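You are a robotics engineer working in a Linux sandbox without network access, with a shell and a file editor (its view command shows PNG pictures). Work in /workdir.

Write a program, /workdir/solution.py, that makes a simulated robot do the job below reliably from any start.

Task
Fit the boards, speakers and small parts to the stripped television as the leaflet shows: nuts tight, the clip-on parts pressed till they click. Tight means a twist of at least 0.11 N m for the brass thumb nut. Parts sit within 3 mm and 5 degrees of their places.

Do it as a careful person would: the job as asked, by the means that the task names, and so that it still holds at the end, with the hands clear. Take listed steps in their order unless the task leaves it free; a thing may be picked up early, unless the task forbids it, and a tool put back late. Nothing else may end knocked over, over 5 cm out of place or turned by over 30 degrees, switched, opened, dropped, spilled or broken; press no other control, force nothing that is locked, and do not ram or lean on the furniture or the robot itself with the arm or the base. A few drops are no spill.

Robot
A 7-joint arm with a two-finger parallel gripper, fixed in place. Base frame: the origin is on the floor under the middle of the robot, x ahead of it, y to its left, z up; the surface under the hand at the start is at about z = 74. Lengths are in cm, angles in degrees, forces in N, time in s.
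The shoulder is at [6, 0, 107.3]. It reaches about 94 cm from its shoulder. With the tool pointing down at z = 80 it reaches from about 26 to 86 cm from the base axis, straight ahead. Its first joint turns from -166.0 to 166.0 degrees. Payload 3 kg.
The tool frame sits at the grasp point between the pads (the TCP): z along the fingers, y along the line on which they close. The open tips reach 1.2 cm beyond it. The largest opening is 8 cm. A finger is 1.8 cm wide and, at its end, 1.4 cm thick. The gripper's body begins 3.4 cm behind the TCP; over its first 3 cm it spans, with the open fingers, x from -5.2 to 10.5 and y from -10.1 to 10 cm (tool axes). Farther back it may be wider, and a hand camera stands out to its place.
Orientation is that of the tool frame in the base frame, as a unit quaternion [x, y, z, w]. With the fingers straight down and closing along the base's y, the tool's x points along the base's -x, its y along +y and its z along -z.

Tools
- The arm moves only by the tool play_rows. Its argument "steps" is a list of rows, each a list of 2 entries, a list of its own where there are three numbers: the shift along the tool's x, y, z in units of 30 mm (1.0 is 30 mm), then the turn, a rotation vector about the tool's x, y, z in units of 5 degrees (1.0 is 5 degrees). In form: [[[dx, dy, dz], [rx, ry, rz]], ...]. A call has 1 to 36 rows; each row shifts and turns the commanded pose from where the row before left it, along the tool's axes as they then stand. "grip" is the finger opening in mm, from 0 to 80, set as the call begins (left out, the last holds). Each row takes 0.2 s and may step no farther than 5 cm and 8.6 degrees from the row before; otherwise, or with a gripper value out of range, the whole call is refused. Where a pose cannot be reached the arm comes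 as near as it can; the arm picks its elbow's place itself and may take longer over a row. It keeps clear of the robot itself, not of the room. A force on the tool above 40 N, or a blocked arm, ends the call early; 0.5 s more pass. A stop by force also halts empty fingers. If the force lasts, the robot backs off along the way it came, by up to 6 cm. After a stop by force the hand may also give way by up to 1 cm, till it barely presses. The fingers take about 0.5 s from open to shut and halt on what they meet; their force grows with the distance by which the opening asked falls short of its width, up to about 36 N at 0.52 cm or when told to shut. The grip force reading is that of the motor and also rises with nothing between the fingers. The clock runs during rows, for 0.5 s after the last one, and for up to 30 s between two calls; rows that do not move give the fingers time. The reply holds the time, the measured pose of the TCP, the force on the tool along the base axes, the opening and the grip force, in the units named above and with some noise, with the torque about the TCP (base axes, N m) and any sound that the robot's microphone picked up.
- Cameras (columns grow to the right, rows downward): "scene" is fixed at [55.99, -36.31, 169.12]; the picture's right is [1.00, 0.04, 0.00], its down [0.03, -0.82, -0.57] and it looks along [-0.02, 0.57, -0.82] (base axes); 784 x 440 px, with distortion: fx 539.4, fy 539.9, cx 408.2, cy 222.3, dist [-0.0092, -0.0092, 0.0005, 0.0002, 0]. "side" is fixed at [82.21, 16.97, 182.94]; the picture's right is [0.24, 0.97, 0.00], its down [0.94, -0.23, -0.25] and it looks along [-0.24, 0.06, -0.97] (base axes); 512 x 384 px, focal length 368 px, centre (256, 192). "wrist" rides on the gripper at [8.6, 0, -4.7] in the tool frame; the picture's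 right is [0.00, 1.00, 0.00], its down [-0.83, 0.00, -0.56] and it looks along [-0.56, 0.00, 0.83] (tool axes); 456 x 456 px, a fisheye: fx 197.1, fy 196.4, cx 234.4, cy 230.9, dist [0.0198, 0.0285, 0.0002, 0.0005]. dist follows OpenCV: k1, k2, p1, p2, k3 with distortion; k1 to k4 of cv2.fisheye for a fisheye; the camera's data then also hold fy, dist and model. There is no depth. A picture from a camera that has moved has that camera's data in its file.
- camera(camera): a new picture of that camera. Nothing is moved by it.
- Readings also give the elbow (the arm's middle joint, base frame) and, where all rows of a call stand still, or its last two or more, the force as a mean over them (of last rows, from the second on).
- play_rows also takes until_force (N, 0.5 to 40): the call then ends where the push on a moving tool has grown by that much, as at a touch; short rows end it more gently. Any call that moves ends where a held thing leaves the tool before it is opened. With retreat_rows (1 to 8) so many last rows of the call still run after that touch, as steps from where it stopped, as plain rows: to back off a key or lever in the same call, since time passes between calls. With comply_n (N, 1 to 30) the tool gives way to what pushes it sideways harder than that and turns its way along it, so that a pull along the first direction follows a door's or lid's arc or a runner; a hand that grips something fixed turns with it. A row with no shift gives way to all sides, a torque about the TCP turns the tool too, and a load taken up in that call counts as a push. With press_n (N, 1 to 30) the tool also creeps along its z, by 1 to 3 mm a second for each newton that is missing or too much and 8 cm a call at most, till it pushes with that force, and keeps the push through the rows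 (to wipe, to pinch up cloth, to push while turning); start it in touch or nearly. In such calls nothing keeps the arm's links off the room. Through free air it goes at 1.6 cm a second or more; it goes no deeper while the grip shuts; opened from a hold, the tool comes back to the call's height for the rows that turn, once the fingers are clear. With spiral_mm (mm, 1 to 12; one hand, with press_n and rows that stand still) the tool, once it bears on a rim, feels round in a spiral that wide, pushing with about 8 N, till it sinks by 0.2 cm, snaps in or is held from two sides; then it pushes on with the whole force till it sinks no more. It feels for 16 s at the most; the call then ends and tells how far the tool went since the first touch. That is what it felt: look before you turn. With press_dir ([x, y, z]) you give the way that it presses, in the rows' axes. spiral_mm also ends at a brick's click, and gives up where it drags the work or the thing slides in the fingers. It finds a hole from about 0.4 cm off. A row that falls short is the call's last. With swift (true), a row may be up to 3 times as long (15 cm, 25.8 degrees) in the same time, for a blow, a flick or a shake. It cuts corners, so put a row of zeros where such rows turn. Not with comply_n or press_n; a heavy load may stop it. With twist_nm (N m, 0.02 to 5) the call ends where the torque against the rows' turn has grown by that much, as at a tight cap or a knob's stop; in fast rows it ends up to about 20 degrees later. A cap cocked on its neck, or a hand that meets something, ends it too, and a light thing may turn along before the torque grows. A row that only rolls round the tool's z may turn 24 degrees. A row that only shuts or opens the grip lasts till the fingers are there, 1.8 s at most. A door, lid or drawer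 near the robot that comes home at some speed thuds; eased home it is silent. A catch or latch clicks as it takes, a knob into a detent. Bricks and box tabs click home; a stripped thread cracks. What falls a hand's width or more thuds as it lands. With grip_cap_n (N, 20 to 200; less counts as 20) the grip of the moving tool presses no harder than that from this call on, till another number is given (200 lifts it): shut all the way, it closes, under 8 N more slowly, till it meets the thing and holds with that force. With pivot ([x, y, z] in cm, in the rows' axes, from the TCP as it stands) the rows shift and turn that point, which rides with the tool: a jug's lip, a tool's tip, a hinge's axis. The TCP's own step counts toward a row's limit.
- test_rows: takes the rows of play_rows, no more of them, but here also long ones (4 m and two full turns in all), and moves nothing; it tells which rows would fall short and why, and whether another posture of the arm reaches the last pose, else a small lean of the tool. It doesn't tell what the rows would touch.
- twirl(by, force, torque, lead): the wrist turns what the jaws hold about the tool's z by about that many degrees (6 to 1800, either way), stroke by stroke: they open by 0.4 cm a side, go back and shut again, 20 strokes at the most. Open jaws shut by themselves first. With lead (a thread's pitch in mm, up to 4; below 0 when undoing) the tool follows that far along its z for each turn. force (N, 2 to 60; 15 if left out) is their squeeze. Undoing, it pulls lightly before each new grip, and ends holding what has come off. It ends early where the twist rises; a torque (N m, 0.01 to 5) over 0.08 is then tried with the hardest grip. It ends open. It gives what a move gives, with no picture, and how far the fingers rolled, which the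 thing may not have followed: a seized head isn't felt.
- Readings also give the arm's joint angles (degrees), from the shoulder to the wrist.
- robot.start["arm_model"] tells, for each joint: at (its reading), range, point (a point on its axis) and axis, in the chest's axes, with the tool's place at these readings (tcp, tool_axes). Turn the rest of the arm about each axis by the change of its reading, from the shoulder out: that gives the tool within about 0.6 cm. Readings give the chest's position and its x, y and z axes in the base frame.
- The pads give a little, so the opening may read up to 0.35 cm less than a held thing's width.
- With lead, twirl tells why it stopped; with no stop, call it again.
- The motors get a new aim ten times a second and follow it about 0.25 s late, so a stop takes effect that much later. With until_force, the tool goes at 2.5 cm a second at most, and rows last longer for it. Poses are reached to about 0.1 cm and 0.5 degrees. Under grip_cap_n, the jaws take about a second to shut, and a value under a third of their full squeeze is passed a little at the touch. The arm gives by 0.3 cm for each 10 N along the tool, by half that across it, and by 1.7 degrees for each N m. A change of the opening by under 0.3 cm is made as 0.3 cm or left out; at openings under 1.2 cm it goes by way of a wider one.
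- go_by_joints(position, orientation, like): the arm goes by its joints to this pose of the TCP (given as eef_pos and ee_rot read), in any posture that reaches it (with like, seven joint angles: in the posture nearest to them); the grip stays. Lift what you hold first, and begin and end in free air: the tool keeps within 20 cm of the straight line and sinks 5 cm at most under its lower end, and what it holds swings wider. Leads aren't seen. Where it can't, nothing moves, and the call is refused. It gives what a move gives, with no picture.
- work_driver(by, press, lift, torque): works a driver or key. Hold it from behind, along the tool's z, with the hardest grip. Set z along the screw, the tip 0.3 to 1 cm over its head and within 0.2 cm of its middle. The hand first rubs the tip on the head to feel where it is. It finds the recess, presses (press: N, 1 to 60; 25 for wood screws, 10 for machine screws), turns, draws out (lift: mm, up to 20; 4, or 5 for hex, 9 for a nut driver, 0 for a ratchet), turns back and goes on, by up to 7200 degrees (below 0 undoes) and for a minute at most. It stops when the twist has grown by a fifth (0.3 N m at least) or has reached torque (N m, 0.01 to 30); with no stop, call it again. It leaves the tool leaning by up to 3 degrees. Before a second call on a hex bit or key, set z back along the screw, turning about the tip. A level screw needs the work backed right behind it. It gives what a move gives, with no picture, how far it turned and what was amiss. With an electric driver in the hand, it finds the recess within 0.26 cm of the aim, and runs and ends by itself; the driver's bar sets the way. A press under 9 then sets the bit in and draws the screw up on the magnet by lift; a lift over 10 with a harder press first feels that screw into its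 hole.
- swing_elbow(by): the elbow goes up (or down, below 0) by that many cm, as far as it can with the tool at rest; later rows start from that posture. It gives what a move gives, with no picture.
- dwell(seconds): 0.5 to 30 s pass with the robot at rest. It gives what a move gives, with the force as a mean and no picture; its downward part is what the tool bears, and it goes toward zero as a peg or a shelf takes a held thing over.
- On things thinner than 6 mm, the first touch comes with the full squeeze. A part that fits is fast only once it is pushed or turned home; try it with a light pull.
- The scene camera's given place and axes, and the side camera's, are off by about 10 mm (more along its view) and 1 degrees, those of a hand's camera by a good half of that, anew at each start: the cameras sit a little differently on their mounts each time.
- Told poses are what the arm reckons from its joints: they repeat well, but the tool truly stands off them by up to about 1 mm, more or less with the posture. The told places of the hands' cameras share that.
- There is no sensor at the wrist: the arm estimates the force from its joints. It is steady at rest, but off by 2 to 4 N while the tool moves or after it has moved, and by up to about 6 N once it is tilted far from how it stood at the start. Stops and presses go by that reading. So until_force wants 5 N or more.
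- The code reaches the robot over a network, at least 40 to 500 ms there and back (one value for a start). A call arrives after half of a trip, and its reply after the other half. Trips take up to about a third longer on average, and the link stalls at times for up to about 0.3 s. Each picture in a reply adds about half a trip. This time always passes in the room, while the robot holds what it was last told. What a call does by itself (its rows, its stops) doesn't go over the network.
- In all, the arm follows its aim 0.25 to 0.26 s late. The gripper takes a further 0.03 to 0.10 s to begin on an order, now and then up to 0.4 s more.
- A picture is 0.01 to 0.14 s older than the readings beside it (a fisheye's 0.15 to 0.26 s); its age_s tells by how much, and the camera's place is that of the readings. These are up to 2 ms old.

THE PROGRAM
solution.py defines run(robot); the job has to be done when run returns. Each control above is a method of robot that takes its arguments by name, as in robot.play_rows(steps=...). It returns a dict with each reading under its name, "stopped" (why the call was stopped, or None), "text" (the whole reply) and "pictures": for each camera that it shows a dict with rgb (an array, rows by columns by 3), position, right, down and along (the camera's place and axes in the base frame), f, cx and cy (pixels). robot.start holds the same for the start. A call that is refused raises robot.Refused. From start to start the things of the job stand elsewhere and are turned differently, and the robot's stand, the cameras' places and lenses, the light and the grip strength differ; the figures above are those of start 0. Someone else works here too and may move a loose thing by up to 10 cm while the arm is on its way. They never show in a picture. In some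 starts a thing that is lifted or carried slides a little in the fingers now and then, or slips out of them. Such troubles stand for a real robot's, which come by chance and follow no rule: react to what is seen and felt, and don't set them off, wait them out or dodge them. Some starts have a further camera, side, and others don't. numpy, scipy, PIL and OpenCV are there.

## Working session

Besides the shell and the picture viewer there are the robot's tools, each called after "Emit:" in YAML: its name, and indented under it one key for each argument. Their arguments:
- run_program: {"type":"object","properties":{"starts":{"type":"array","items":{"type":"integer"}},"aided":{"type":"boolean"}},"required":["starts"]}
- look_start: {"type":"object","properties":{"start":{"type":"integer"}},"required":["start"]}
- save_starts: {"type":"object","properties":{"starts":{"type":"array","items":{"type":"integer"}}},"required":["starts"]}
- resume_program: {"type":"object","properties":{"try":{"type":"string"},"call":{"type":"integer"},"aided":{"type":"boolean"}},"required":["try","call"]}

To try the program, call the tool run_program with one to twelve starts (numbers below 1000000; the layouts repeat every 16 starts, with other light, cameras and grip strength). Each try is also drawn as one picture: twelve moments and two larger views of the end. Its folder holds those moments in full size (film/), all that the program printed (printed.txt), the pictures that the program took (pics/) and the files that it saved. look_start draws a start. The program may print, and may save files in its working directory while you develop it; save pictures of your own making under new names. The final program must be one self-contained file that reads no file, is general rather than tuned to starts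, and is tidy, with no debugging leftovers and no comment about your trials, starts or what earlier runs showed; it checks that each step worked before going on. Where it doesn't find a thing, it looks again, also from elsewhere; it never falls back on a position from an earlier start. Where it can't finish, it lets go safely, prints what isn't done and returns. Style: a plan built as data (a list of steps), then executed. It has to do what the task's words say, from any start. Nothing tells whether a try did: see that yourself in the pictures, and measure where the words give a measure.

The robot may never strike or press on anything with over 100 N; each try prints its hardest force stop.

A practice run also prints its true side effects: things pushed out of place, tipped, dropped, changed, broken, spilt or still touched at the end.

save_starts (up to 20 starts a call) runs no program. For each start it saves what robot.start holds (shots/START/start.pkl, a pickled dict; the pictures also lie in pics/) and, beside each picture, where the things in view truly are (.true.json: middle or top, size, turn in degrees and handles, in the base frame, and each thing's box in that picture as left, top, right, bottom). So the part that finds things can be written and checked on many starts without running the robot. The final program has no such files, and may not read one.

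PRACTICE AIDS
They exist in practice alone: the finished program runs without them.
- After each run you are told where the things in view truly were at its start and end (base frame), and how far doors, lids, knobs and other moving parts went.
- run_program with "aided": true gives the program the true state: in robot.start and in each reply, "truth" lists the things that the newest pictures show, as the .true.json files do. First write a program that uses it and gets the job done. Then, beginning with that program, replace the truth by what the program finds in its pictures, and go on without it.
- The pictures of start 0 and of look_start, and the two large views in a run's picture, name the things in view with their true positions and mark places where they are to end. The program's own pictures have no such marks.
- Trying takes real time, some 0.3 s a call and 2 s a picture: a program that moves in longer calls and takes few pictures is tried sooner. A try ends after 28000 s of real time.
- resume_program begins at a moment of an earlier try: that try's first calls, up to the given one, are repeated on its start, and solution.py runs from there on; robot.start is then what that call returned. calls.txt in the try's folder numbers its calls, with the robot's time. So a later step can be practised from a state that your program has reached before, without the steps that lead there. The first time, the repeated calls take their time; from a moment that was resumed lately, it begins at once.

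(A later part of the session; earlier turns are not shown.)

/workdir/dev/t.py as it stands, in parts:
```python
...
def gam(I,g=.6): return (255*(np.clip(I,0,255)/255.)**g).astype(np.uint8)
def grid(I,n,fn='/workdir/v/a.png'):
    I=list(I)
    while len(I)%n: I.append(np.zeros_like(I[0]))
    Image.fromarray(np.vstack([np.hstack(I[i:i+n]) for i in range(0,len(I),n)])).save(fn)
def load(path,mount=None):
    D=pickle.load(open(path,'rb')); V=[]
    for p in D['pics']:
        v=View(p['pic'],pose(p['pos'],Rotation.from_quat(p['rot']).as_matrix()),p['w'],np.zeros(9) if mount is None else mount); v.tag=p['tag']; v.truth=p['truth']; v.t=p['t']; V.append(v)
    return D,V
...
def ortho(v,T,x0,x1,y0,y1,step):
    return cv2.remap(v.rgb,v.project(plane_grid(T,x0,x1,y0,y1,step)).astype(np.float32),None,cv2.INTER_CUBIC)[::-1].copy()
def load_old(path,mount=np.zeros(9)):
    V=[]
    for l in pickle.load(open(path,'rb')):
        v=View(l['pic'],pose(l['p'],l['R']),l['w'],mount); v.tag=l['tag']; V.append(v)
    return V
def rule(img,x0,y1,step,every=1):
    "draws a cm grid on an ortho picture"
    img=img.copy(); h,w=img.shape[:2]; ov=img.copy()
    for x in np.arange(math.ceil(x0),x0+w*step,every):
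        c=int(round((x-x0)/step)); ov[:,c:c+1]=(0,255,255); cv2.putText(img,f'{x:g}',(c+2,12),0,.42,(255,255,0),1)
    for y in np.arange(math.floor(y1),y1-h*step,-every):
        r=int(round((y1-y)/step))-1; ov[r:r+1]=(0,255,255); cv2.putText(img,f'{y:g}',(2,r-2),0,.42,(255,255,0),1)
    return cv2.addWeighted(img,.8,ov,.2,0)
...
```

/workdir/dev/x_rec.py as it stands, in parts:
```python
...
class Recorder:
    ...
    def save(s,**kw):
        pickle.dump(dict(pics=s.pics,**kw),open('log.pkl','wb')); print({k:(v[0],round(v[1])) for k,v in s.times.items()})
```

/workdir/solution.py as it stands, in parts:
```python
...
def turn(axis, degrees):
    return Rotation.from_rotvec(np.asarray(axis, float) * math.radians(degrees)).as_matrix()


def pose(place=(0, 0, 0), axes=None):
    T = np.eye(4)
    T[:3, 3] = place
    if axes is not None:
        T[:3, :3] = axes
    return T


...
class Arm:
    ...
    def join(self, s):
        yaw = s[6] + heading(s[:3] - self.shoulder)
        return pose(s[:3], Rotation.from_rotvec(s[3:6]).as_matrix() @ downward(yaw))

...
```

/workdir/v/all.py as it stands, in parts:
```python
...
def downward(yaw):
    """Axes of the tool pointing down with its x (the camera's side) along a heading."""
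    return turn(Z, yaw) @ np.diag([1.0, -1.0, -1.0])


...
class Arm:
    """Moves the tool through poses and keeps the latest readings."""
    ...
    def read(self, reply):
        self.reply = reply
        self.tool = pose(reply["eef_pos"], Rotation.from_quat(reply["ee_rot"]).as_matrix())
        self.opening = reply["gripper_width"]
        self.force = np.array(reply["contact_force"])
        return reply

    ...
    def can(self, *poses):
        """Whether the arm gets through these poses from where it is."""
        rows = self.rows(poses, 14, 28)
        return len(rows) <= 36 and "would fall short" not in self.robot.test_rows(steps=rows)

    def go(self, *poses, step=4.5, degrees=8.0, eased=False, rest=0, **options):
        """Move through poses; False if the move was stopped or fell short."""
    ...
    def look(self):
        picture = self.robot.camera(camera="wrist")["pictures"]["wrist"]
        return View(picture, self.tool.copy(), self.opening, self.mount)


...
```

```bash
cd /workdir; cat dev/m1b_stuff.py dev/m2_solid.py dev/m2b_models.py dev/m3_find.py
```

```text
# stuff: (usual colour under white light, whether it keeps that colour from every side)
LOOKS = {
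    "steel": ((150, 150, 155), True), "metal": ((140, 140, 135), False), "black": ((25, 25, 25), True),
    "charcoal": ((48, 48, 50), True), "grey": ((90, 90, 92), True), "white": ((190, 188, 180), True),
    "brass": ((175, 135, 45), False), "yellow": ((185, 135, 15), True), "orange": ((205, 135, 30), True),
    "red": ((85, 22, 25), True), "green": ((55, 115, 45), True), "blue": ((30, 65, 130), True),
    "tan": ((150, 115, 60), True), "wood": ((145, 115, 70), True), "mat": ((70, 115, 90), True),
    "table": ((90, 120, 155), True), "hole": ((30, 30, 30), False), "hand": ((100, 100, 100), False),
    "label": ((185, 185, 185), False), "unknown": ((100, 100, 100), False),
}
STUFFS = list(LOOKS)
COLOURS = np.array([look[0] for look in LOOKS.values()], float)
PLAIN = np.array([look[1] for look in LOOKS.values()])


# ---------------------------------------------------------------- solid models

def box(stuff, xs, ys, zs):
    return stuff, np.array([xs, ys, zs], float).T, -1


def block(stuff, x, y, length, width, zs):
    return box(stuff, (x - length / 2, x + length / 2), (y - width / 2, y + width / 2), zs)


def post(stuff, x, y, diameter, zs):
    return stuff, block(stuff, x, y, diameter, diameter, zs)[1], 2


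def boss(stuff, x, z, diameter, ys):
    return stuff, np.array([(x - diameter / 2, x + diameter / 2), ys, (z - diameter / 2, z + diameter / 2)]).T, 1


class Solid:
    """A union of boxes and cylinders, each of one stuff."""

    def __init__(self, pieces):
        self.pieces = pieces
        self.stuff = np.array([STUFFS.index(p[0]) for p in pieces])
        ends = np.array([p[1] for p in pieces])
        self.mid, self.half = ends.mean(1), abs(ends[:, 1] - ends[:, 0]) / 2
        self.axis = np.array([p[2] for p in pieces])
        self.round = (self.axis[:, None] >= 0) & (self.axis[:, None] != np.arange(3))
        self.low, self.high = (self.mid - self.half).min(0), (self.mid + self.half).max(0)

    def cast(self, eye, rays):
        """Depth, stuff and surface normal where each ray first meets the solid."""
        depth, stuff, normal = np.full(len(rays), np.inf), np.full(len(rays), -1), np.zeros(rays.shape)
        rays = np.where(abs(rays) < 1e-9, 1e-9, rays)
        offsets = self.mid - eye
        near = (offsets ** 2).sum(1)[:, None] - (offsets @ rays.T) ** 2 <= (self.half ** 2).sum(1)[:, None]
        for k in np.flatnonzero(near.any(1)):
            some = np.flatnonzero(near[k])
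            start, way, curved = -offsets[k] / self.half[k], rays[some] / self.half[k], self.round[k]
            middle, spread = -start / way, 1 / abs(way)
            if curved.any():
                a, b = (way[:, curved] ** 2).sum(1), way[:, curved] @ start[curved]
                root = b * b - a * ((start[curved] ** 2).sum() - 1)
                middle[:, curved] = (-b / a)[:, None]
                spread[:, curved] = (np.sign(root) * np.sqrt(abs(root)) / a)[:, None]
            enter = (middle - spread).max(1)
            hit = (enter < (middle + spread).min(1)) & (enter > 0) & (enter < depth[some])
            face = (middle - spread).argmax(1)[hit]
            spot = start + way[hit] * enter[hit, None]
            facing = np.where(curved[face][:, None], curved, np.eye(3)[face])
            depth[some[hit]], stuff[some[hit]], normal[some[hit]] = enter[hit], self.stuff[k], unit(spot * facing)
        return depth, stuff, normal

    def distance(self, points):
        """Signed distance of each point from the solid."""
        q = abs(points[:, None] - self.mid)
        radial = np.sqrt((q * q * self.round).sum(-1, keepdims=True))
        q = np.where(self.round, radial, q) - self.half
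        outside = np.sqrt((np.maximum(q, 0) ** 2 / (1 + self.round)).sum(-1))
        return (outside + np.minimum(q.max(-1), 0)).min(1)

    def edges(self, eye, spacing):
        """Points along the edges and outlines that face the eye, their directions and pieces."""
        found = []
        for k, (mid, half, axis) in enumerate(zip(self.mid, self.half, self.axis)):
            seen = (eye - mid) / half
            lines = []
            if axis < 0:
                for a in range(3):
                    b, c = (a + 1) % 3, (a + 2) % 3
                    for sb, sc in itertools.product((-1, 1), repeat=2):
                        if max(sb * seen[b], sc * seen[c]) > 1:
                            lines.append((a, sb * np.eye(3)[b] + sc * np.eye(3)[c]))
            else:
                b, c = np.eye(3)[(axis + 1) % 3], np.eye(3)[(axis + 2) % 3]
                t = np.linspace(0, 2 * np.pi, max(10, int(6.3 * (half @ b) / spacing)), endpoint=False)[:, None]
                ring = np.cos(t) * b + np.sin(t) * c
                for side in (-1, 1):
                    shown = (ring @ seen > 1) | (side * seen[axis] > 1)
                    found.append((k, ring[shown] + side * np.eye(3)[axis], (np.cos(t) * c - np.sin(t) * b)[shown]))
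                far = math.hypot(seen @ b, seen @ c)
                for side in (-1, 1) if far > 1 else ():
                    at = math.atan2(seen @ c, seen @ b) + side * math.acos(1 / far)
                    lines.append((axis, math.cos(at) * b + math.sin(at) * c))
            for a, base in lines:
                count = int(2 * half[a] / spacing + 0.3)
                steps = (np.arange(count)[:, None] * 2 + 1) / max(count, 1) - 1
                found.append((k, base + steps * np.eye(3)[a], np.tile(np.eye(3)[a], (count, 1))))
        piece = np.concatenate([np.full(len(f[1]), f[0]) for f in found])
        points = self.mid[piece] + self.half[piece] * np.concatenate([f[1] for f in found])
        return points, np.concatenate([f[2] for f in found]), piece


def cast_scene(scene, eye, rays):
    """Depth, stuff, normal and index of the thing met, for a list of (solid, pose)."""
    depth, normal = np.full(len(rays), np.inf), np.zeros(rays.shape)
    stuff, thing = np.full((2, len(rays)), -1)
    for index, (solid, T) in enumerate(scene):
        d, s, n = solid.cast(apply(inverse(T), eye), rays @ T[:3, :3])
        first = d < depth
        depth[first], stuff[first], normal[first], thing[first] = d[first], s[first], n[first] @ T[:3, :3].T, index
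    return depth, stuff, normal, thing


def hand_in_view(opening):
    """What the hand hides from its camera, a little oversize, in the tool's frame."""
    pieces = [box("hand", (-3, 3), (-10.5, 10.5), (-10, -3.3))]
    for side in (-1, 1):
        y = side * opening / 2
        pieces += [box("hand", (-0.98, 0.98), (y - side * 0.03, y + side * 1.1), (-1.1, 0.95)),
                   box("hand", (-1.15, 1.15), (y + side * 0.1, y + side * 2.7), (-3.4, -0.6))]
    return Solid(pieces)


# ---------------------------------------------------------------- fitting models to edges

def in_picture(view, pixels):
    return (np.linalg.norm(pixels - view.c, axis=-1) < 226) & (abs(pixels - 227.5) < 222).all(-1)


class Marks:
    """Where the edges of a posed solid are found in one view, within `reach` pixels of the model's."""

    def __init__(self, view, solid, T, others, reach, spacing=2.5):
        self.view = view
        eye = apply(inverse(T), view.eye)
        distance = max(solid.distance(eye[None])[0], 4) + 1
        points, ways, piece = solid.edges(eye, spacing * distance / view.f[0])
        world = apply(T, points)
        pixels = view.project(world)
        along = view.project(world + 0.01 * ways @ T[:3, :3].T) - pixels
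        span = np.linalg.norm(world - view.eye, axis=1)
        keep = in_picture(view, pixels) & (np.linalg.norm(along, axis=1) > 0.003 * view.f[0] / span)
        points, piece, pixels, along, span = (a[keep] for a in (points, piece, pixels, unit(along), span))
        across = along[:, ::-1] * (1, -1)
        scene = [(solid, T), (hand_in_view(view.opening), view.tool)] + others
        sides = [cast_scene(scene, view.eye, view.rays(pixels + across * s)) for s in (-0.8, 0.8, -0.03, 0.03)]
        (_, stuff_a, normal_a, thing_a), (_, stuff_b, normal_b, thing_b) = sides[:2]
        close = [abs(side[0] - span) < 0.012 * span for side in sides[2:]]
        keep = (close[0] | close[1]) & (np.minimum(sides[2][0], sides[3][0]) > 0.988 * span)
        keep &= (thing_a != 1) & (thing_b != 1)
        keep &= (stuff_a != stuff_b) | ((normal_a * normal_b).sum(1) < 0.5) | (thing_a != thing_b)
        self.points, self.piece, pixels, along, self.across = (a[keep] for a in (points, piece, pixels, along, across))
        self.search(pixels, along, stuff_a[keep], stuff_b[keep], reach)

    def search(self, pixels, along, before, after, reach):
        steps = np.arange(-reach - 1, reach + 1.01, 0.5)
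        spots = pixels[:, None] + self.across[:, None] * steps[:, None]
        image = self.view.rgb.astype(np.float32)
        colour = sum(sample(image, spots + along[:, None] * s) for s in (-1, 0, 1)) / 3
        slope = (colour[:, 2:] - colour[:, :-2]) / (colour.mean((1, 2), keepdims=True) * 0.6 + 30)
        expected = np.log(COLOURS[after] / COLOURS[before])
        known = (np.linalg.norm(expected, axis=1) > 0.5) & PLAIN[before] & PLAIN[after]
        signed = (slope * unit(COLOURS[after] - COLOURS[before])[:, None]).sum(-1)
        strength = np.where(known[:, None], np.maximum(signed, 0), np.linalg.norm(slope, axis=-1))
        left, middle, right = strength[:, :-2], strength[:, 1:-1], strength[:, 2:]
        offsets = steps[2:-2]
        merit = (middle >= left) * (middle > right) * np.sqrt(middle) * np.exp(-0.6 * (offsets / reach) ** 2)
        best = np.arange(len(pixels)), merit.argmax(1)
        peak = np.where(merit[best] > 0, middle[best], 0)
        fine = (left[best] - right[best]) / np.minimum(left[best] + right[best] - 2 * middle[best], -1e-6) / 4
        self.pixels, self.offset = pixels, offsets[best[1]] + np.clip(fine, -0.25, 0.25)
        self.target = (pixels * self.across).sum(1) + self.offset
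        self.weight = np.clip((peak - 0.04) / 0.2, 0, 1) * np.where(known, 1, 0.6)

    def errors(self, T):
        return (self.view.project(apply(T, self.points)) * self.across).sum(1) - self.target


def adjust(errors, weights, x, spread, tolerance):
    """Robust least squares for x, held toward zero by `spread`; gives x and its covariance."""
    e = errors(x)
    J = np.stack([(errors(x + d) - e) / d.sum() for d in np.diag(spread * 1e-3)], 1) * spread
    start = x = x / spread
    for _ in range(8):
        now = e + J @ (x - start)
        w = 4 * weights / (1 + (now / tolerance) ** 2) ** 2
        H = J.T @ (J * w[:, None]) + np.eye(len(x))
        x = x - np.linalg.solve(H, J.T @ (w * now) + x)
    return x * spread, np.linalg.inv(H) * np.outer(spread, spread)


# ---------------------------------------------------------------- the chassis and the bench

def pocket(stuff, x, y, length, width, height, wall=0.2):
    """Four low walls with open corners round a place of the given inner size."""
    return ([block(stuff, x, y + s * (width + wall) / 2, length * 0.7, wall, (0, height)) for s in (-1, 1)]
            + [block(stuff, x + s * (length + wall) / 2, y, wall, width * 0.7, (0, height)) for s in (-1, 1)])


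STUDS = [(x, y) for x in (4.0, 16.0) for y in (5.8, -2.2)]
CHASSIS = Solid(
    [block("steel", 0, 0, 41.0, 24.4, (-0.5, 0)),
     box("orange", (15.7, 19.0), (9.7, 11.5), (-0.1, 0.02)),
     box("green", (-12.7, 12.7), (10.1, 11.2), (0, 0.15)),
     box("charcoal", (-13.3, 13.3), (11.2, 13.5), (0, 0.2)),
     box("label", (7.6, 13.7), (-7.4, -4.7), (-0.1, 0.02))]
    + pocket("black", 0.3, -10.2, 4.3, 1.7, 0.6) + pocket("black", -17, -5.2, 2.9, 1.9, 0.6)
    + pocket("metal", -7, -5.4, 2.3, 1.3, 0.4) + pocket("metal", -0.4, -3.6, 2.3, 1.3, 0.4)
    + [box("metal", (-3.8, -0.2), (2.9, 3.1), (0, 0.4)), box("metal", (-3.8, -0.2), (8.0, 8.2), (0, 0.4)),
       box("metal", (-5.8, -5.6), (4.4, 6.8), (0, 0.4)), box("metal", (1.6, 1.8), (4.4, 6.8), (0, 0.4))]
    + [block("metal", x, 5.6, 0.8, 2.4, (0, 0.4)) for x in (-4.1, 0.1)]
    + [post("metal", x, 5.6, 0.3, (0.4, 0.9)) for x in (-4.1, 0.1)]
    + [post("metal", x, y, 0.4, (0, 2.0)) for x, y in STUDS]
    + [post("metal", x, -10, 0.4, (0, 1.6)) for x in (-16, -8, 8, 16)]
    + [p for x in (-17.3, -7.7) for y in (-1.0, 6.2) for p in (post("white", x, y, 0.85, (0, 1.0)), post("white", x, y, 0.35, (1.0, 1.6)))]
    + [p for y, s in ((-3.4, -1), (7.0, 1)) for p in (block("black", 18.7, y + s * 0.35, 0.9, 0.3, (0, 2)), block("black", 18.38, y - s * 0.15, 0.25, 0.7, (0, 2)), block("black", 19.02, y - s * 0.15, 0.25, 0.7, (0, 2)))]
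    + [block("black", 0, 0, 41.4, 24.8, (-1.6, -0.5))])


def spot_chassis(views):
    """Rough pose of the chassis, as a grey rectangle with green mat on three sides, and a score."""
    step, reach = 1.0, 120
    grid = plane_grid(pose(Z * 76.8), -reach, reach, -reach, reach, step)
    green, grey, seen = np.zeros((3, *grid.shape[:2]), np.float32)
    for view in views:
        pixels = view.project(grid)
        usable = (np.linalg.norm(pixels - view.c, axis=-1) < 215) & (pixels[..., 1] < 295)
        r, g, b = np.moveaxis(np.log(sample(view.rgb, pixels) + 6.0), -1, 0)
        green += usable * (g - np.maximum(r, b) > 0.07)
        grey += usable * (g - np.maximum(r, b) < 0.05) * (abs(b - r) < 0.22)
        seen += usable
    contrast = (green - grey) / np.maximum(seen, 1)
    best = (-1, None)
    for yaw in range(0, 360, 3):
        u, v, _ = np.moveaxis(plane_grid(pose(axes=turn(Z, -yaw)), -32, 33, -32, 33, step), -1, 0)
        inside = (abs(u) < 20.6) & (abs(v) < 12.2) & ~((abs(u) < 14) & (abs(v) < 6))
        around = (abs(u) < 26) & (v > -18) & (v < 11) & ((abs(u) > 21.2) | (v < -12.8))
        kernel = around / around.sum() - inside / inside.sum()
        score = cv2.filter2D(contrast, -1, kernel.astype(np.float32), borderType=cv2.BORDER_CONSTANT)
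        at = np.unravel_index(score.argmax(), score.shape)
        if score[at] > best[0]:
            best = (float(score[at]), pose(grid[at], turn(Z, yaw)))
    return best
```

```bash
cd /workdir; cat dev/t.py dev/x_rec.py dev/e5.py; cat dev/f_tv.py
```

```text
import sys,glob,pickle,time
src=''.join(open(f).read() for f in sorted(glob.glob('/workdir/dev/m[0-9]*_*.py')))
exec(compile(src,'/workdir/v/all.py','exec')); open('/workdir/v/all.py','w').write(src)
from PIL import Image
np.set_printoptions(precision=3,suppress=True,linewidth=170)
def gam(I,g=.6): return (255*(np.clip(I,0,255)/255.)**g).astype(np.uint8)
def grid(I,n,fn='/workdir/v/a.png'):
    I=list(I)
    while len(I)%n: I.append(np.zeros_like(I[0]))
    Image.fromarray(np.vstack([np.hstack(I[i:i+n]) for i in range(0,len(I),n)])).save(fn)
def load(path,mount=None):
    D=pickle.load(open(path,'rb')); V=[]
    for p in D['pics']:
        v=View(p['pic'],pose(p['pos'],Rotation.from_quat(p['rot']).as_matrix()),p['w'],np.zeros(9) if mount is None else mount); v.tag=p['tag']; v.truth=p['truth']; v.t=p['t']; V.append(v)
    return D,V
def survey(s): return load(f'/workdir/runs/00{7 if s<8 else 8}_start{s}/log.pkl')
def truths(V):
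    return list({(t['name'],tuple(t['centre'])):t for v in V for t in v.truth or []}.values())
def ortho(v,T,x0,x1,y0,y1,step):
    return cv2.remap(v.rgb,v.project(plane_grid(T,x0,x1,y0,y1,step)).astype(np.float32),None,cv2.INTER_CUBIC)[::-1].copy()
def load_old(path,mount=np.zeros(9)):
    V=[]
    for l in pickle.load(open(path,'rb')):
        v=View(l['pic'],pose(l['p'],l['R']),l['w'],mount); v.tag=l['tag']; V.append(v)
    return V
def rule(img,x0,y1,step,every=1):
    "draws a cm grid on an ortho picture"
    img=img.copy(); h,w=img.shape[:2]; ov=img.copy()
    for x in np.arange(math.ceil(x0),x0+w*step,every):
        c=int(round((x-x0)/step)); ov[:,c:c+1]=(0,255,255); cv2.putText(img,f'{x:g}',(c+2,12),0,.42,(255,255,0),1)
    for y in np.arange(math.floor(y1),y1-h*step,-every):
        r=int(round((y1-y)/step))-1; ov[r:r+1]=(0,255,255); cv2.putText(img,f'{y:g}',(2,r-2),0,.42,(255,255,0),1)
    return cv2.addWeighted(img,.8,ov,.2,0)
def crop(v,P,half,n=300):
    z=unit(P-v.eye); x=np.cross(z,Z); x=unit(x) if np.linalg.norm(x)>.25 else unit(-v.T[:3,0]-z*(-v.T[:3,0]@z)); y=np.cross(z,x)
    g=np.linspace(-half,half,n); Q=P+g[None,:,None]*x+g[:,None,None]*y
    img=gam(cv2.remap(v.rgb,v.project(Q).astype(np.float32),None,cv2.INTER_CUBIC)); d=np.linalg.norm(P-v.eye)
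    def to(W):
        r=W-v.eye; k=d/(r@z); return np.stack([(r@x)*k,(r@y)*k],-1)/half*(n-1)/2+(n-1)/2
    return img,to
def overlay(v,solid,T,P=None,half=None,n=300,others=(),col=(255,0,255)):
    P=apply(T,(solid.low+solid.high)/2) if P is None else P
    half=half or np.linalg.norm(solid.high-solid.low)/2*1.05
    img,to=crop(v,P,half,n); m=Marks(v,solid,T,list(others),2,spacing=1.5)
    for q in to(apply(T,m.points)): cv2.circle(img,(int(q[0]*16),int(q[1]*16)),9,col,-1,cv2.LINE_AA,4)
    return img
def fit_dims(solid,items,reach=2.0,tol=.5,sig=.15):
    "items: (view,T,others). refits the ends of each piece"
    n=len(solid.pieces); H=np.zeros((n,6,6)); Ms=[]
    for v,T,o in items:
        m=Marks(v,solid,T,o,reach)
        if not len(m.points): continue
        W=apply(T,m.points); G=np.stack([((v.project(W+.001*T[:3,a])-v.project(W))*m.across).sum(1)/.001 for a in range(3)],1)
        t=(m.points-solid.mid[m.piece])/solid.half[m.piece]
        Ms.append((m.piece,np.hstack([G,G*t]),m.errors(T),m.weight))
    pc,J,e,w=(np.concatenate(a) for a in zip(*Ms)); out=[]
    for k,p in enumerate(solid.pieces):
        s=pc==k; B=np.eye(6)
        if p[2]>=0:
            a,b=[i+3 for i in range(3) if i!=p[2]]; B[b,a]=1; B=np.delete(B,b,1)
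        Jk=J[s]@B; x=np.zeros(B.shape[1])
        for _ in range(8):
            r=e[s]+Jk@x; ww=w[s]/(1+(r/tol)**2)**2
            x=x-np.linalg.solve(Jk.T@(Jk*ww[:,None])+np.eye(len(x))/sig**2,Jk.T@(ww*r)+x/sig**2)
        x=B@x; mid=solid.mid[k]+x[:3]; half=np.maximum(solid.half[k]+x[3:],.005)
        out.append((p[0],np.array([mid-half,mid+half]),p[2]))
    return Solid(out)
def dump(solid):
    for k,p in enumerate(solid.pieces):
        m,h=solid.mid[k],solid.half[k]
        print(f"{k:2d} {p[0]:8s}{'BOX' if p[2]<0 else 'cyl'} c({m[0]:.2f},{m[1]:.2f}) s({2*h[0]:.2f},{2*h[1]:.2f}) z({m[2]-h[2]:.2f},{m[2]+h[2]:.2f})")
def calib_dev(V,solid,T,mount,reaches=(10,6,3,2),intr=1):
    sp=np.array([.6,.6,.6,.012,.012,.012,.004*intr+1e-6,1.5*intr+1e-4,1.5*intr+1e-4, 2,2,.5,.002,.002,.05]); x=np.r_[mount,np.zeros(6)]
    for reach in reaches:
        for v in V: v.correct(x[:9])
        M=[Marks(v,solid,T@twist(x[9:]),[],reach,spacing=3) for v in V]
        def err(x):
            for v in V: v.correct(x[:9])
            Tx=T@twist(x[9:]); return np.concatenate([m.errors(Tx) for m in M])
        w=np.concatenate([m.weight for m in M]); x,cov=adjust(err,w,x,sp,reach/3)
    e=err(x); return x[:9],T@twist(x[9:]),np.median(abs(e[w>.5]))
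import pickle, time
class Recorder:
    "development only: keeps pictures and truth"
    def __init__(s,robot):
        s.r=robot; s.start=robot.start; s.Refused=robot.Refused; s.pics=[]; s.truth={}; s.tag=''; s.last=robot.start; s.times={}
    def __getattr__(s,name):
        f=getattr(s.r,name)
        def call(**kw):
            t=time.time(); d=f(**kw); a=s.times.setdefault(name,[0,0]); a[0]+=1; a[1]+=time.time()-t
            if 'eef_pos' in d: s.last=d
            if name=='camera':
                p=dict(d['pictures'][kw['camera']]); p['rgb']=np.asarray(p['rgb'])
                s.pics.append(dict(tag=s.tag,pic=p,pos=s.last['eef_pos'],rot=s.last['ee_rot'],w=s.last['gripper_width'],t=s.last['t'],truth=d.get('truth')))
            return d
        return call
    def save(s,**kw):
        pickle.dump(dict(pics=s.pics,**kw),open('log.pkl','wb')); print({k:(v[0],round(v[1])) for k,v in s.times.items()})
def run(robot):
    t0=time.time()
    R=Recorder(robot); A=Arm(R)
    _,TV=spot_chassis([View(robot.start['pictures']['wrist'],A.tool,8,A.mount)])
    def over(u,v,h,yaw=0,tilt=(0,0,0),tag=''):
        ax=downward(-90+yaw); T=TV@pose(np.array([u,v,h-4.7])-8.6*ax[:,0],ax@Rotation.from_rotvec(tilt,degrees=True).as_matrix())
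        if not A.can(T): print(tag,'no reach'); return
        ok=A.go(T,step=8,degrees=15,swift=True,rest=6); R.tag=tag
        if not ok: print(tag,A.reply['stopped'],gap(A.tool,T))
        return A.look()
    v=over(0,-18,32,tag='top'); sc,TV=spot_chassis([v])
    for u in (-38,-19,0,19,38): over(u,-18,22,tag=f'sur{u}')
    over(0,-4,20,yaw=-80,tag='cal0')
    over(0,-12,20,tilt=(25,0,0),tag='cal1')
    over(0,-12,20,tilt=(-25,0,0),tag='cal2')
    over(0,-8,20,tilt=(0,25,0),tag='cal3')
    over(0,-4,20,yaw=80,tag='cal4')
    over(-11,-7,12,tag='cal5')
    over(11,-7,12,tag='cal6')
    T=TV@pose((9,-5.5,3),downward(-90))
    A.go(raised(T,3),T,grip=0,rest=6); R.tag='shut'; A.look()
    f0=A.force
    A.go(raised(T,-2.5),step=.12,until_force=6); print('touch',A.reply['stopped'],A.tool[:3,3],A.force-f0)
    A.read(R.dwell(seconds=1)); print(A.tool[:3,3],A.force-f0); z=A.tool[2,3]
    A.go(raised(T,5),grip=80)
    R.save(TV=TV,z=z); print(time.time()-t0)
exec(open('/workdir/dev/t.py').read())
sets=[]
V=load_old('runs/006_start0/log.pkl')[:24]
sets.append([V,pose((58.2,32.5,76.5),turn(Z,-45))@pose((-1.5,.9,0)),np.array([-0.22, -0.3,  0.19,  0.0009,  0.0014, -0.004,0,0,0])])
for s in (1,3,5,8,10,13):
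    D,V=survey(s); sets.append([V[2:5]+V[6:],raised(D['TV'],-.3),np.zeros(9)])
S=CHASSIS
for it in range(4):
    t=time.time()
    for q in sets:
        q[2],q[1],e=calib_dev(q[0],S,q[1],q[2],(20,12,8,5,3,2) if it==0 else (2,))
        if it in (0,3): print(q[2],q[1][:3,3],round(heading(q[1][:3,0]),2),q[1][2,:2],round(e,2))
    items=[(v,q[1],[]) for q in sets for v in q[0] if v.eye[2]<90]
    S=fit_dims(S,items,reach=(4,3,2,2)[it],tol=(1.5,1,.6,.6)[it]); print(time.time()-t)
dump(S); pickle.dump((S.pieces,[q[1:] for q in sets]),open('v/tv.pkl','wb'))
```

View /workdir/start0/pics/000_scene.png

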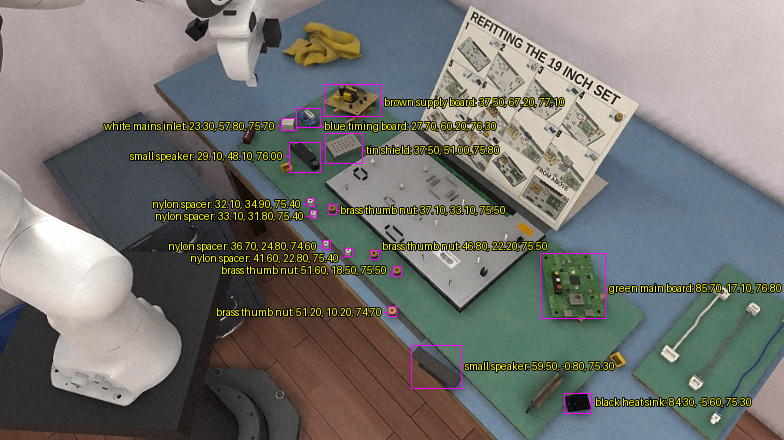

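```bash
cd /workdir; ls v start0/pics runs runs/006_start0 | head -120; cat start0/pics/000_scene.json | head -50; python -c "
import json;d=json.load(open('shots/0/pics/000_scene.true.json'));
for x in (d if isinstance(d,list) else d.values()): print(x)" ; ls shots/0 shots/0/pics
```

```text
runs:
002_start1
003_start0
004_start0
005_start0
006_start0
007_start0
007_start1
007_start2
007_start3
007_start4
007_start5
007_start6
007_start7
008_start10
008_start11
008_start12
008_start13
008_start14
008_start15
008_start8
008_start9

runs/006_start0:
calls.txt
film
film.png
log.pkl
pics
printed.txt
solution.py

start0/pics:
000_scene.json
000_scene.png
000_side.json
000_side.png
000_wrist.json
000_wrist.png

v:
a.png
all.py
b.png
g0.png
g1.png
g2.png
g3.png
truth.txt
tv.pkl
{"position": [55.99, -36.31, 169.12], "right": [0.9992, 0.0401, 0.0], "down": [0.0329, -0.8188, -0.5732], "along": [-0.023, 0.5727, -0.8194], "f": 539.4, "cx": 408.2, "cy": 222.3, "fy": 539.9, "dist": [-0.0092, -0.0092, 0.0005, 0.0002, 0], "model": "radial", "age_s": 0.092}0.0
[{'name': 'nylon spacer', 'centre': [36.7, 24.8, 74.6], 'size': [1.2, 1.2, 1.2], 'yaw': 81.0, 'tilt': 0, 'foot_top_z': [74.0, 75.2], 'box': [323, 240, 330, 249]}, {'name': 'nylon spacer', 'centre': [33.1, 31.8, 75.4], 'size': [1.2, 1.2, 1.2], 'yaw': -127.0, 'tilt': 0, 'foot_top_z': [74.8, 76.0], 'box': [310, 210, 316, 218]}, {'name': 'nylon spacer', 'centre': [41.6, 22.8, 75.4], 'size': [1.2, 1.2, 1.2], 'yaw': -68.0, 'tilt': 0, 'foot_top_z': [74.8, 76.0], 'box': [345, 248, 352, 256]}, {'name': 'nylon spacer', 'centre': [32.1, 34.9, 75.4], 'size': [1.2, 1.2, 1.2], 'yaw': 172.0, 'tilt': 0, 'foot_top_z': [74.8, 76.0], 'box': [307, 198, 314, 206]}, {'name': 'green main board', 'centre': [85.7, 17.1, 76.8], 'size': [14.0, 10.0, 2.0],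 'yaw': -87.0, 'tilt': 0, 'foot_top_z': [75.8, 77.8], 'box': [540, 253, 605, 318]}, {'name': 'blue timing board', 'centre': [27.7, 60.2, 76.3], 'size': [5.6, 3.4, 1.1], 'yaw': -45.0, 'tilt': 0, 'foot_top_z': [75.8, 76.9], 'box': [296, 108, 320, 127]}, {'name': 'brass thumb nut', 'centre': [37.1, 33.1, 75.5], 'size': [1.6, 1.6, 1.4], 'yaw': -71.0, 'tilt': 0, 'foot_top_z': [74.8, 76.2], 'box': [328, 204, 336, 214]}, {'name': 'brass thumb nut', 'centre': [46.8, 22.2, 75.5], 'size': [1.6, 1.6, 1.4], 'yaw': 22.0, 'tilt': 0, 'foot_top_z': [74.8, 76.2], 'box': [370, 250, 378, 259]}, {'name': 'brass thumb nut', 'centre': [51.2, 10.2, 74.7], 'size': [1.6, 1.6, 1.4], 'yaw': 68.0, 'tilt': 0, 'foot_top_z': [74.0, 75.4], 'box': [388, 306, 396, 316]}, {'name': 'brass thumb nut', 'centre': [51.6, 18.5, 75.5], 'size': [1.6, 1.6, 1.4], 'yaw': 4.0, 'tilt': 0, 'foot_top_z': [74.8, 76.2], 'box': [393, 266, 401, 276]}, {'name': 'black heat sink', 'centre': [84.3, -5.6, 75.3], 'size': [4.2, 2.6, 1.6], 'yaw': 11.0, 'tilt': 13, 'foot_top_z': [74.0, 76.5], 'box': [564, 393, 591, 413]}, {'name': 'brown supply board', 'centre': [37.5, 67.2, 77.1], 'size': [11.2, 8.8, 2.6], 'yaw': -32.0, 'tilt': 9, 'foot_top_z': [74.8, 79.4], 'box': [324, 84, 380, 116]}, {'name': 'tin shield', 'centre': [37.5, 51.0, 75.8], 'size': [7.0, 4.8, 2.0], 'yaw': 32.0, 'tilt': 0, 'foot_top_z': [74.8, 76.8], 'box': [325, 133, 362, 163]}, {'name': 'small speaker', 'centre': [29.1, 48.1, 76.0], 'size': [9.4, 2.6, 2.4], 'yaw': -45.0, 'tilt': 0, 'foot_top_z': [74.8, 77.2], 'box': [289, 142, 320, 172]}, {'name': 'small speaker', 'centre': [59.5, -0.8, 75.3], 'size': [9.4, 2.6, 2.4], 'yaw': 144.0, 'tilt': 90, 'foot_top_z': [74.0, 76.6], 'box': [411, 345, 461, 388]}, {'name': 'white mains inlet', 'centre': [23.3, 57.8, 75.7], 'size':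 [2.8, 1.8, 2.2], 'yaw': 179.0, 'tilt': 90, 'foot_top_z': [74.8, 76.6], 'box': [281, 118, 296, 130]}]
shots/0:
pics
start.pkl

shots/0/pics:
000_scene.json
000_scene.png
000_scene.true.json
000_side.json
000_side.png
000_side.true.json
000_wrist.json
000_wrist.png
000_wrist.true.json
```

```bash
cd /workdir; cat dev/e3.py; cat > /tmp/a.py <<'E'
exec(open('/workdir/dev/t.py').read())
V=load_old('runs/003_start0/log.pkl')
print([(v.tag,v.eye.round(0)) for v in V])
V=load_old('runs/004_start0/log.pkl')
print([(v.tag,v.eye.round(0)) for v in V])
E
python /tmp/a.py
```

```text
def run(robot):
    A=Arm(robot)
    U=unit([1,-1,0.]);V=unit([1,1,0.]);O=np.array([58.2,32.5,0])
    R=down(225)
    A.move([55,25,104],R)
    for k,(u,v) in enumerate([(0,-11),(8.5,-11),(8.5,-4),(8.5,-11),(17,-11),(8.5,-11)]):
        p=O+u*U+v*V+[0,0,82]-R[:,0]*8.6
        d=A.move(p,R,still=0); print('cmd',p.round(2),d['t'],d['eef_pos'],d['ee_rot'])
        for i in range(4):
            q=A.snap(tag=f's{k}_{i}'); print('    ',q['position'],q['along'],q['age_s'])
            if i==2: d=robot.dwell(seconds=1.0); print('   dw',d['t'],d['eef_pos'],d['contact_force'])
    print(robot.camera(camera='wrist')['text'])
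    print(robot.test_rows(steps=[[[0,0,-3],[0,0,0]],[[-30,0,0],[0,0,0]]]))
    print(robot.test_rows(steps=[[[0,0,-3],[0,0,0]],[[0,0,0],[0,0,50]]]))
    print(robot.test_rows(steps=[[[0,0,-3],[0,0,0]]]))
    A.save()
[('over', array([ 44.,  24., 109.])), ('leaf00', array([59., 58., 98.])), ('leaf01', array([67., 51., 98.])), ('leaf02', array([74., 44., 98.])), ('leaf03', array([82., 36., 98.])), ('leaf13', array([79., 33., 92.])), ('leaf12', array([71., 40., 92.])), ('leaf11', array([64., 48., 92.])), ('leaf10', array([56., 55., 92.])), ('leaf20', array([53., 52., 86.])), ('leaf21', array([61., 45., 86.])), ('leaf22', array([68., 37., 86.])), ('leaf23', array([76., 30., 86.]))]
[('high-30', array([ 29.,  45., 105.])), ('high0', array([ 50.,  24., 105.])), ('high30', array([ 71.,   3., 105.])), ('cal135', array([52., 33., 97.])), ('cal180', array([51., 30., 97.])), ('cal225', array([53., 27., 97.])), ('cal270', array([55., 26., 97.])), ('cal315', array([58., 27., 97.])), ('tv-17_-11', array([38., 37., 87.])), ('tv-8.5_-11', array([44., 31., 87.])), ('tv0_-11', array([50., 25., 87.])), ('tv8.5_-11', array([57., 19., 87.])), ('tv17_-11', array([63., 13., 87.])), ('tv17_-3', array([68., 18., 87.])), ('tv8.5_-3', array([62., 24., 87.])), ('tv0_-3', array([56., 30., 87.])), ('tv-8.5_-3', array([50., 36., 87.])), ('tv-17_-3', array([44., 42., 87.])), ('tv-17_3', array([48., 47., 87.])), ('tv-8.5_3', array([54., 41., 87.])), ('tv0_3', array([60., 35., 87.])), ('tv8.5_3', array([66., 29., 87.])), ('tv17_3', array([72., 23., 87.])), ('leaf00', array([61., 58., 96.])), ('leaf01', array([69., 52., 97.])), ('leaf02', array([76., 45., 97.])), ('leaf03', array([83., 38., 97.])), ('leaf13', array([80., 35., 89.])), ('leaf12', array([73., 42., 89.])), ('leaf11', array([66., 49., 89.])),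 ('leaf10', array([59., 56., 89.])), ('leaf20', array([59., 56., 89.])), ('leaf21', array([66., 49., 89.])), ('leaf22', array([73., 42., 89.])), ('leaf23', array([80., 35., 89.]))]
```

```bash
cd /workdir; cat > /tmp/a.py <<'E'
exec(open('/workdir/dev/t.py').read())
V=load_old('runs/003_start0/log.pkl')
I=[cv2.resize(gam(v.rgb[20:300,90:370],.8),None,fx=2.3,fy=2.3,interpolation=cv2.INTER_CUBIC) for v in V if v.tag in('leaf20','leaf21','leaf22','leaf23')]
grid(I,2)
for v in V[-4:]: print(v.T.round(2))
E
python /tmp/a.py
```

```text
[[-0.72  0.09  0.69 53.08]
 [ 0.7   0.08  0.71 52.  ]
 [ 0.01  0.99 -0.12 85.91]
 [ 0.    0.    0.    1.  ]]
[[-0.72  0.09  0.69 60.7 ]
 [ 0.7   0.08  0.71 44.56]
 [ 0.01  0.99 -0.12 85.86]
 [ 0.    0.    0.    1.  ]]
[[-0.72  0.09  0.69 68.28]
 [ 0.7   0.08  0.71 37.15]
 [ 0.01  0.99 -0.12 85.88]
 [ 0.    0.    0.    1.  ]]
[[-0.72  0.09  0.69 75.88]
 [ 0.7   0.08  0.71 29.77]
 [ 0.01  0.99 -0.12 85.87]
 [ 0.    0.    0.    1.  ]]
```

View /workdir/v/a.png

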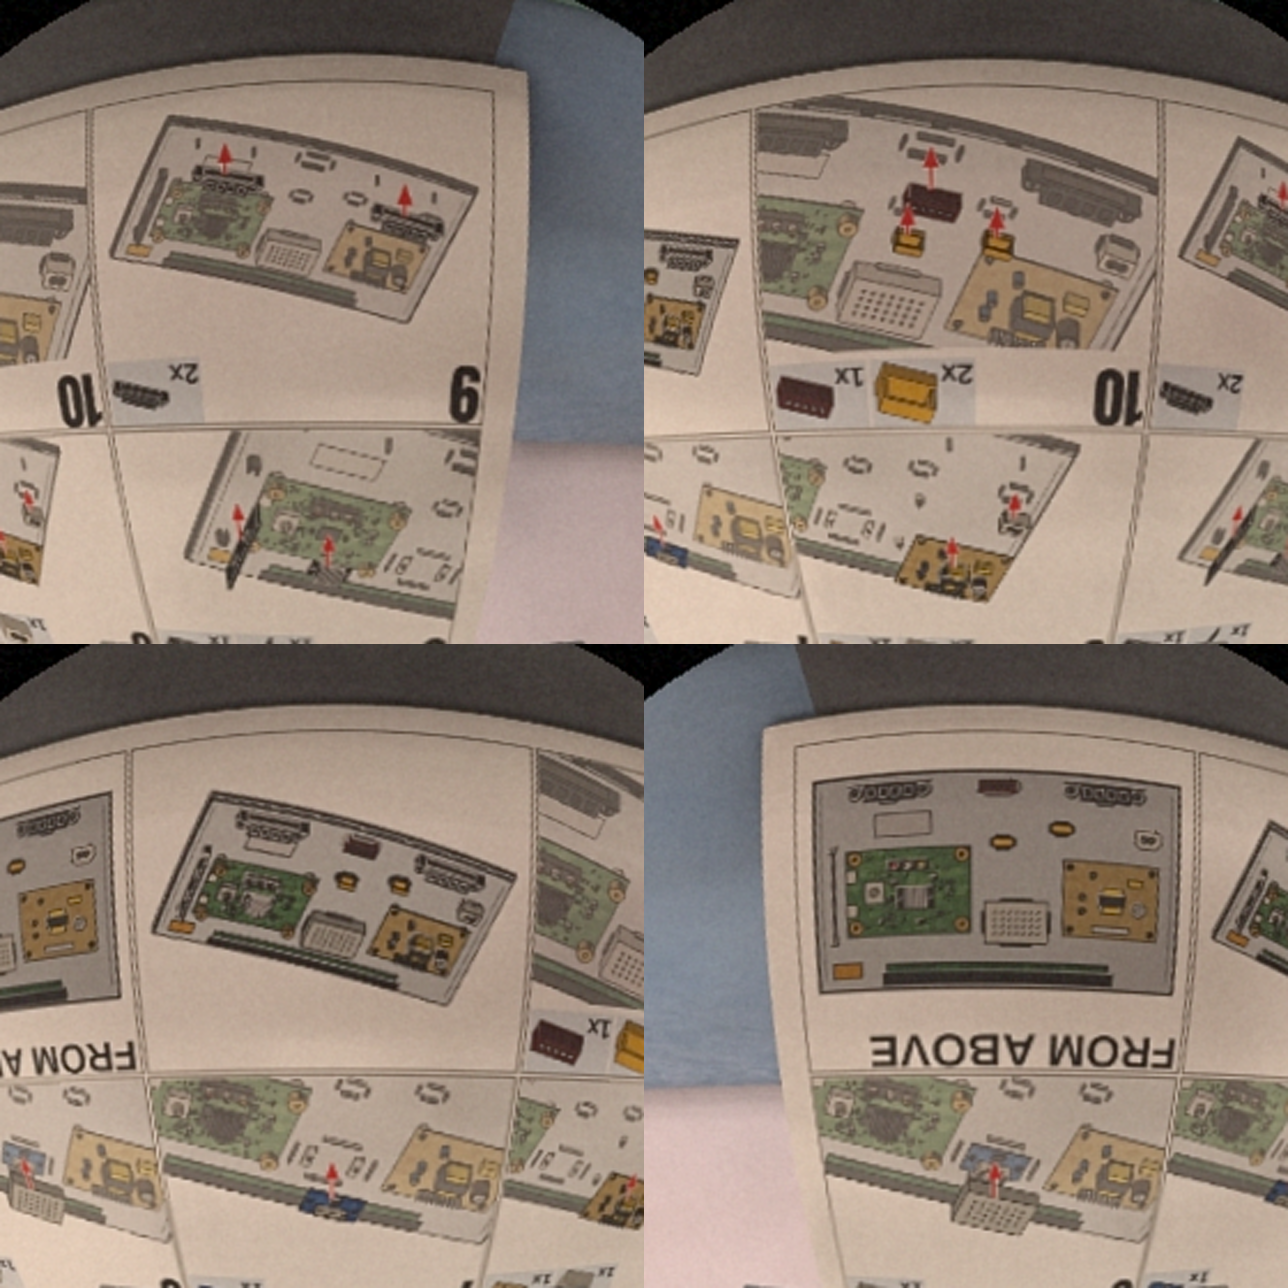

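```bash
cd /workdir; cat > dev/build.py <<'E'
"build.py [extra dev files...]: modules + extras -> solution.py"
import sys,glob
files=sorted(glob.glob('/workdir/dev/m[0-9]*_*.py'))
if len(sys.argv)>1: files+=['/workdir/dev/x_rec.py']+['/workdir/dev/'+a for a in sys.argv[1:]]
src='\n'.join(open(f).read().strip('\n')+'\n\n' for f in files).rstrip('\n')+'\n'
compile(src,'solution.py','exec'); open('/workdir/solution.py','w').write(src); print(len(src.splitlines()),'lines')
E
cat > /tmp/a.py <<'E'
exec(open('/workdir/dev/t.py').read())
V=load_old('runs/003_start0/log.pkl')
# leaflet frame: x right, y up along the sheet, z toward the viewer
for yaw in (-44,):
  L=pose((70.87,60.99,98.15),turn(Z,yaw)@turn(X,62))
  I=[]
  for v in V[-4:]:
    I.append(rule(ortho(v,L,-14,34,-28,-4,.08),-14,-4,.08,2))
grid(I,2)
E
python /tmp/a.py
```

```text
(no output)
```

View /workdir/v/a.png

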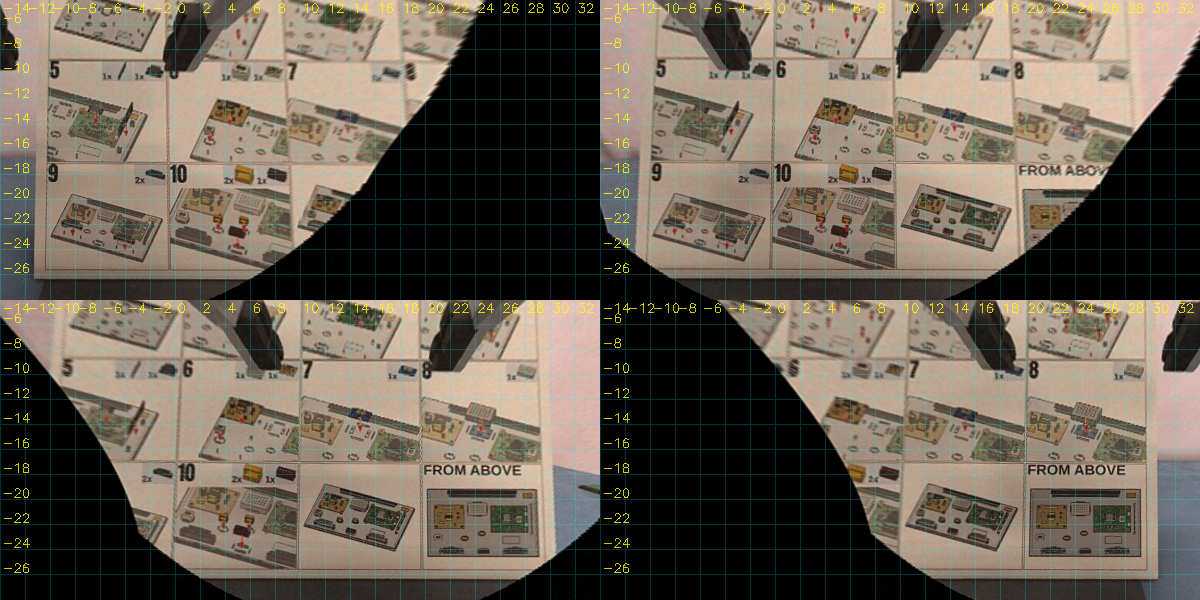

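```bash
cd /workdir; cat > dev/e6.py <<'E'
def run(robot):
    R=Recorder(robot); A=Arm(R)
    L=pose((70.87,60.99,98.15),turn(Z,-44)@turn(X,62))
    def at(x,y,d,t=8):
        ax=np.array([-Y,-X,-Z]).T@turn(Y,-t)
        return L@pose(np.array([x,y,d])-ax@[8.6,0,-4.7],ax)
    A.go(pose((40,30,104),downward(225)),rest=1)
    print(A.go(at(-5,-15,16),rest=1))
    for tag,x,y in (('9',-5.5,-22.5),('9b',-6,-19.5),('10',4.5,-22),('10b',5,-19),('all',15,-22),('ab1',22,-23),('ab2',27,-23),('5b',-3,-10),('5',-4.5,-14)):
        for d,t in ((5.7,8),(6.8,0),(8,-8),(9.5,-16)):
            T=at(x,y,d,t)
            if A.can(T):
                ok=A.go(T,step=2,rest=6); R.tag=tag; A.look(); print(tag,d,ok,A.reply['stopped'],A.tool[:3,3]); break
    R.save()
E
python dev/build.py e6.py
```

```text
509 lines
```

Emit:
run_program:
  starts: [0]
  aided: true

```text
start 0: the program ran to its end; ended at 38 s after 29 calls; force stops 0; side effects: none; picture: runs/009_start0/film.png
truly, at the start (base frame, cm): nylon spacer middle [36.7, 24.8, 74.6], turned 81.0 degrees; nylon spacer middle [33.1, 31.8, 75.4], turned -127.0 degrees; nylon spacer middle [41.6, 22.8, 75.4], turned -68.0 degrees; nylon spacer middle [32.1, 34.9, 75.4], turned 172.0 degrees; green main board middle [85.7, 17.1, 76.8], turned -87.0 degrees; blue timing board middle [27.7, 60.2, 76.3], turned -45.0 degrees; brass thumb nut middle [37.1, 33.1, 75.5], turned -71.0 degrees; brass thumb nut middle [46.8, 22.2, 75.5], turned 22.0 degrees; brass thumb nut middle [51.2, 10.2, 74.7], turned 68.0 degrees; brass thumb nut middle [51.6, 18.5, 75.5], turned 4.0 degrees; black heat sink middle [84.3, -5.6, 75.3], turned 11.0 degrees; brown supply board middle [37.5, 67.2, 77.1], turned -32.0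 degrees; tin shield middle [37.5, 51.0, 75.8], turned 32.0 degrees; small speaker middle [29.1, 48.1, 76.0], turned -45.0 degrees; small speaker middle [59.5, -0.8, 75.3], turned 144.0 degrees; white mains inlet middle [23.3, 57.8, 75.7], turned 179.0 degrees
truly, at the end (base frame, cm): nylon spacer middle [36.7, 24.8, 74.6], turned 81.0 degrees; nylon spacer middle [33.1, 31.8, 75.4], turned -127.0 degrees; nylon spacer middle [41.6, 22.8, 75.4], turned -68.0 degrees; nylon spacer middle [32.1, 34.9, 75.4], turned 172.0 degrees; green main board middle [85.7, 17.1, 76.8], turned -87.0 degrees; blue timing board middle [27.7, 60.2, 76.3], turned -45.0 degrees; brass thumb nut middle [37.1, 33.1, 75.5], turned -71.0 degrees; brass thumb nut middle [46.8, 22.2, 75.5], turned 22.0 degrees; brass thumb nut middle [51.2, 10.2, 74.7], turned 68.0 degrees; brass thumb nut middle [51.6, 18.5, 75.5], turned 4.0 degrees; black heat sink middle [84.3, -5.6, 75.3], turned 11.0 degrees; brown supply board middle [37.5, 67.2, 77.1], turned -32.0 degrees; tin shield middle [37.5, 51.0, 75.8], turned 32.0 degrees; small speaker middle [29.1, 48.1, 76.0], turned -45.0 degrees; small speaker middle [59.5, -0.8, 75.3], turned 144.0 degrees; white mains inlet middle [23.3, 57.8, 75.7], turned 179.0 degrees
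True
9 5.7 True None [61.27 58.95 87.57]
9b 5.7 True None [61.85 60.21 90.06]
10 5.7 True None [68.58 52.03 87.86]
10b 5.7 True None [69.89 52.68 90.49]
all 5.7 True None [76.12 44.76 87.92]
ab1 5.7 True None [80.86 39.54 86.98]
ab2 5.7 True None [84.41 36.04 87.01]
5b 5.7 True None [67.17 61.34 98.54]
5 5.7 True None [64.82 61.04 94.99]
{'play_rows': (11, 24), 'test_rows': (9, 3), 'camera': (9, 12)}
```

```bash
cd /workdir; cat > /tmp/a.py <<'E'
exec(open('/workdir/dev/t.py').read())
D,V=load('runs/009_start0/log.pkl'); V={v.tag:v for v in V}
L=pose((70.87,60.99,98.15),turn(Z,-44)@turn(X,62))
I=[gam(ortho(V[t],L,x-4,x+4,y-3,y+3,.0125),.7) for t,x,y in (('9',-5.5,-22.5),('10',5,-22),('all',15,-22),('ab1',22.5,-22.5),('ab2',26.5,-22.5),('5',-5,-13.5))]
grid(I,2)
E
python /tmp/a.py
```

```text
(no output)
```

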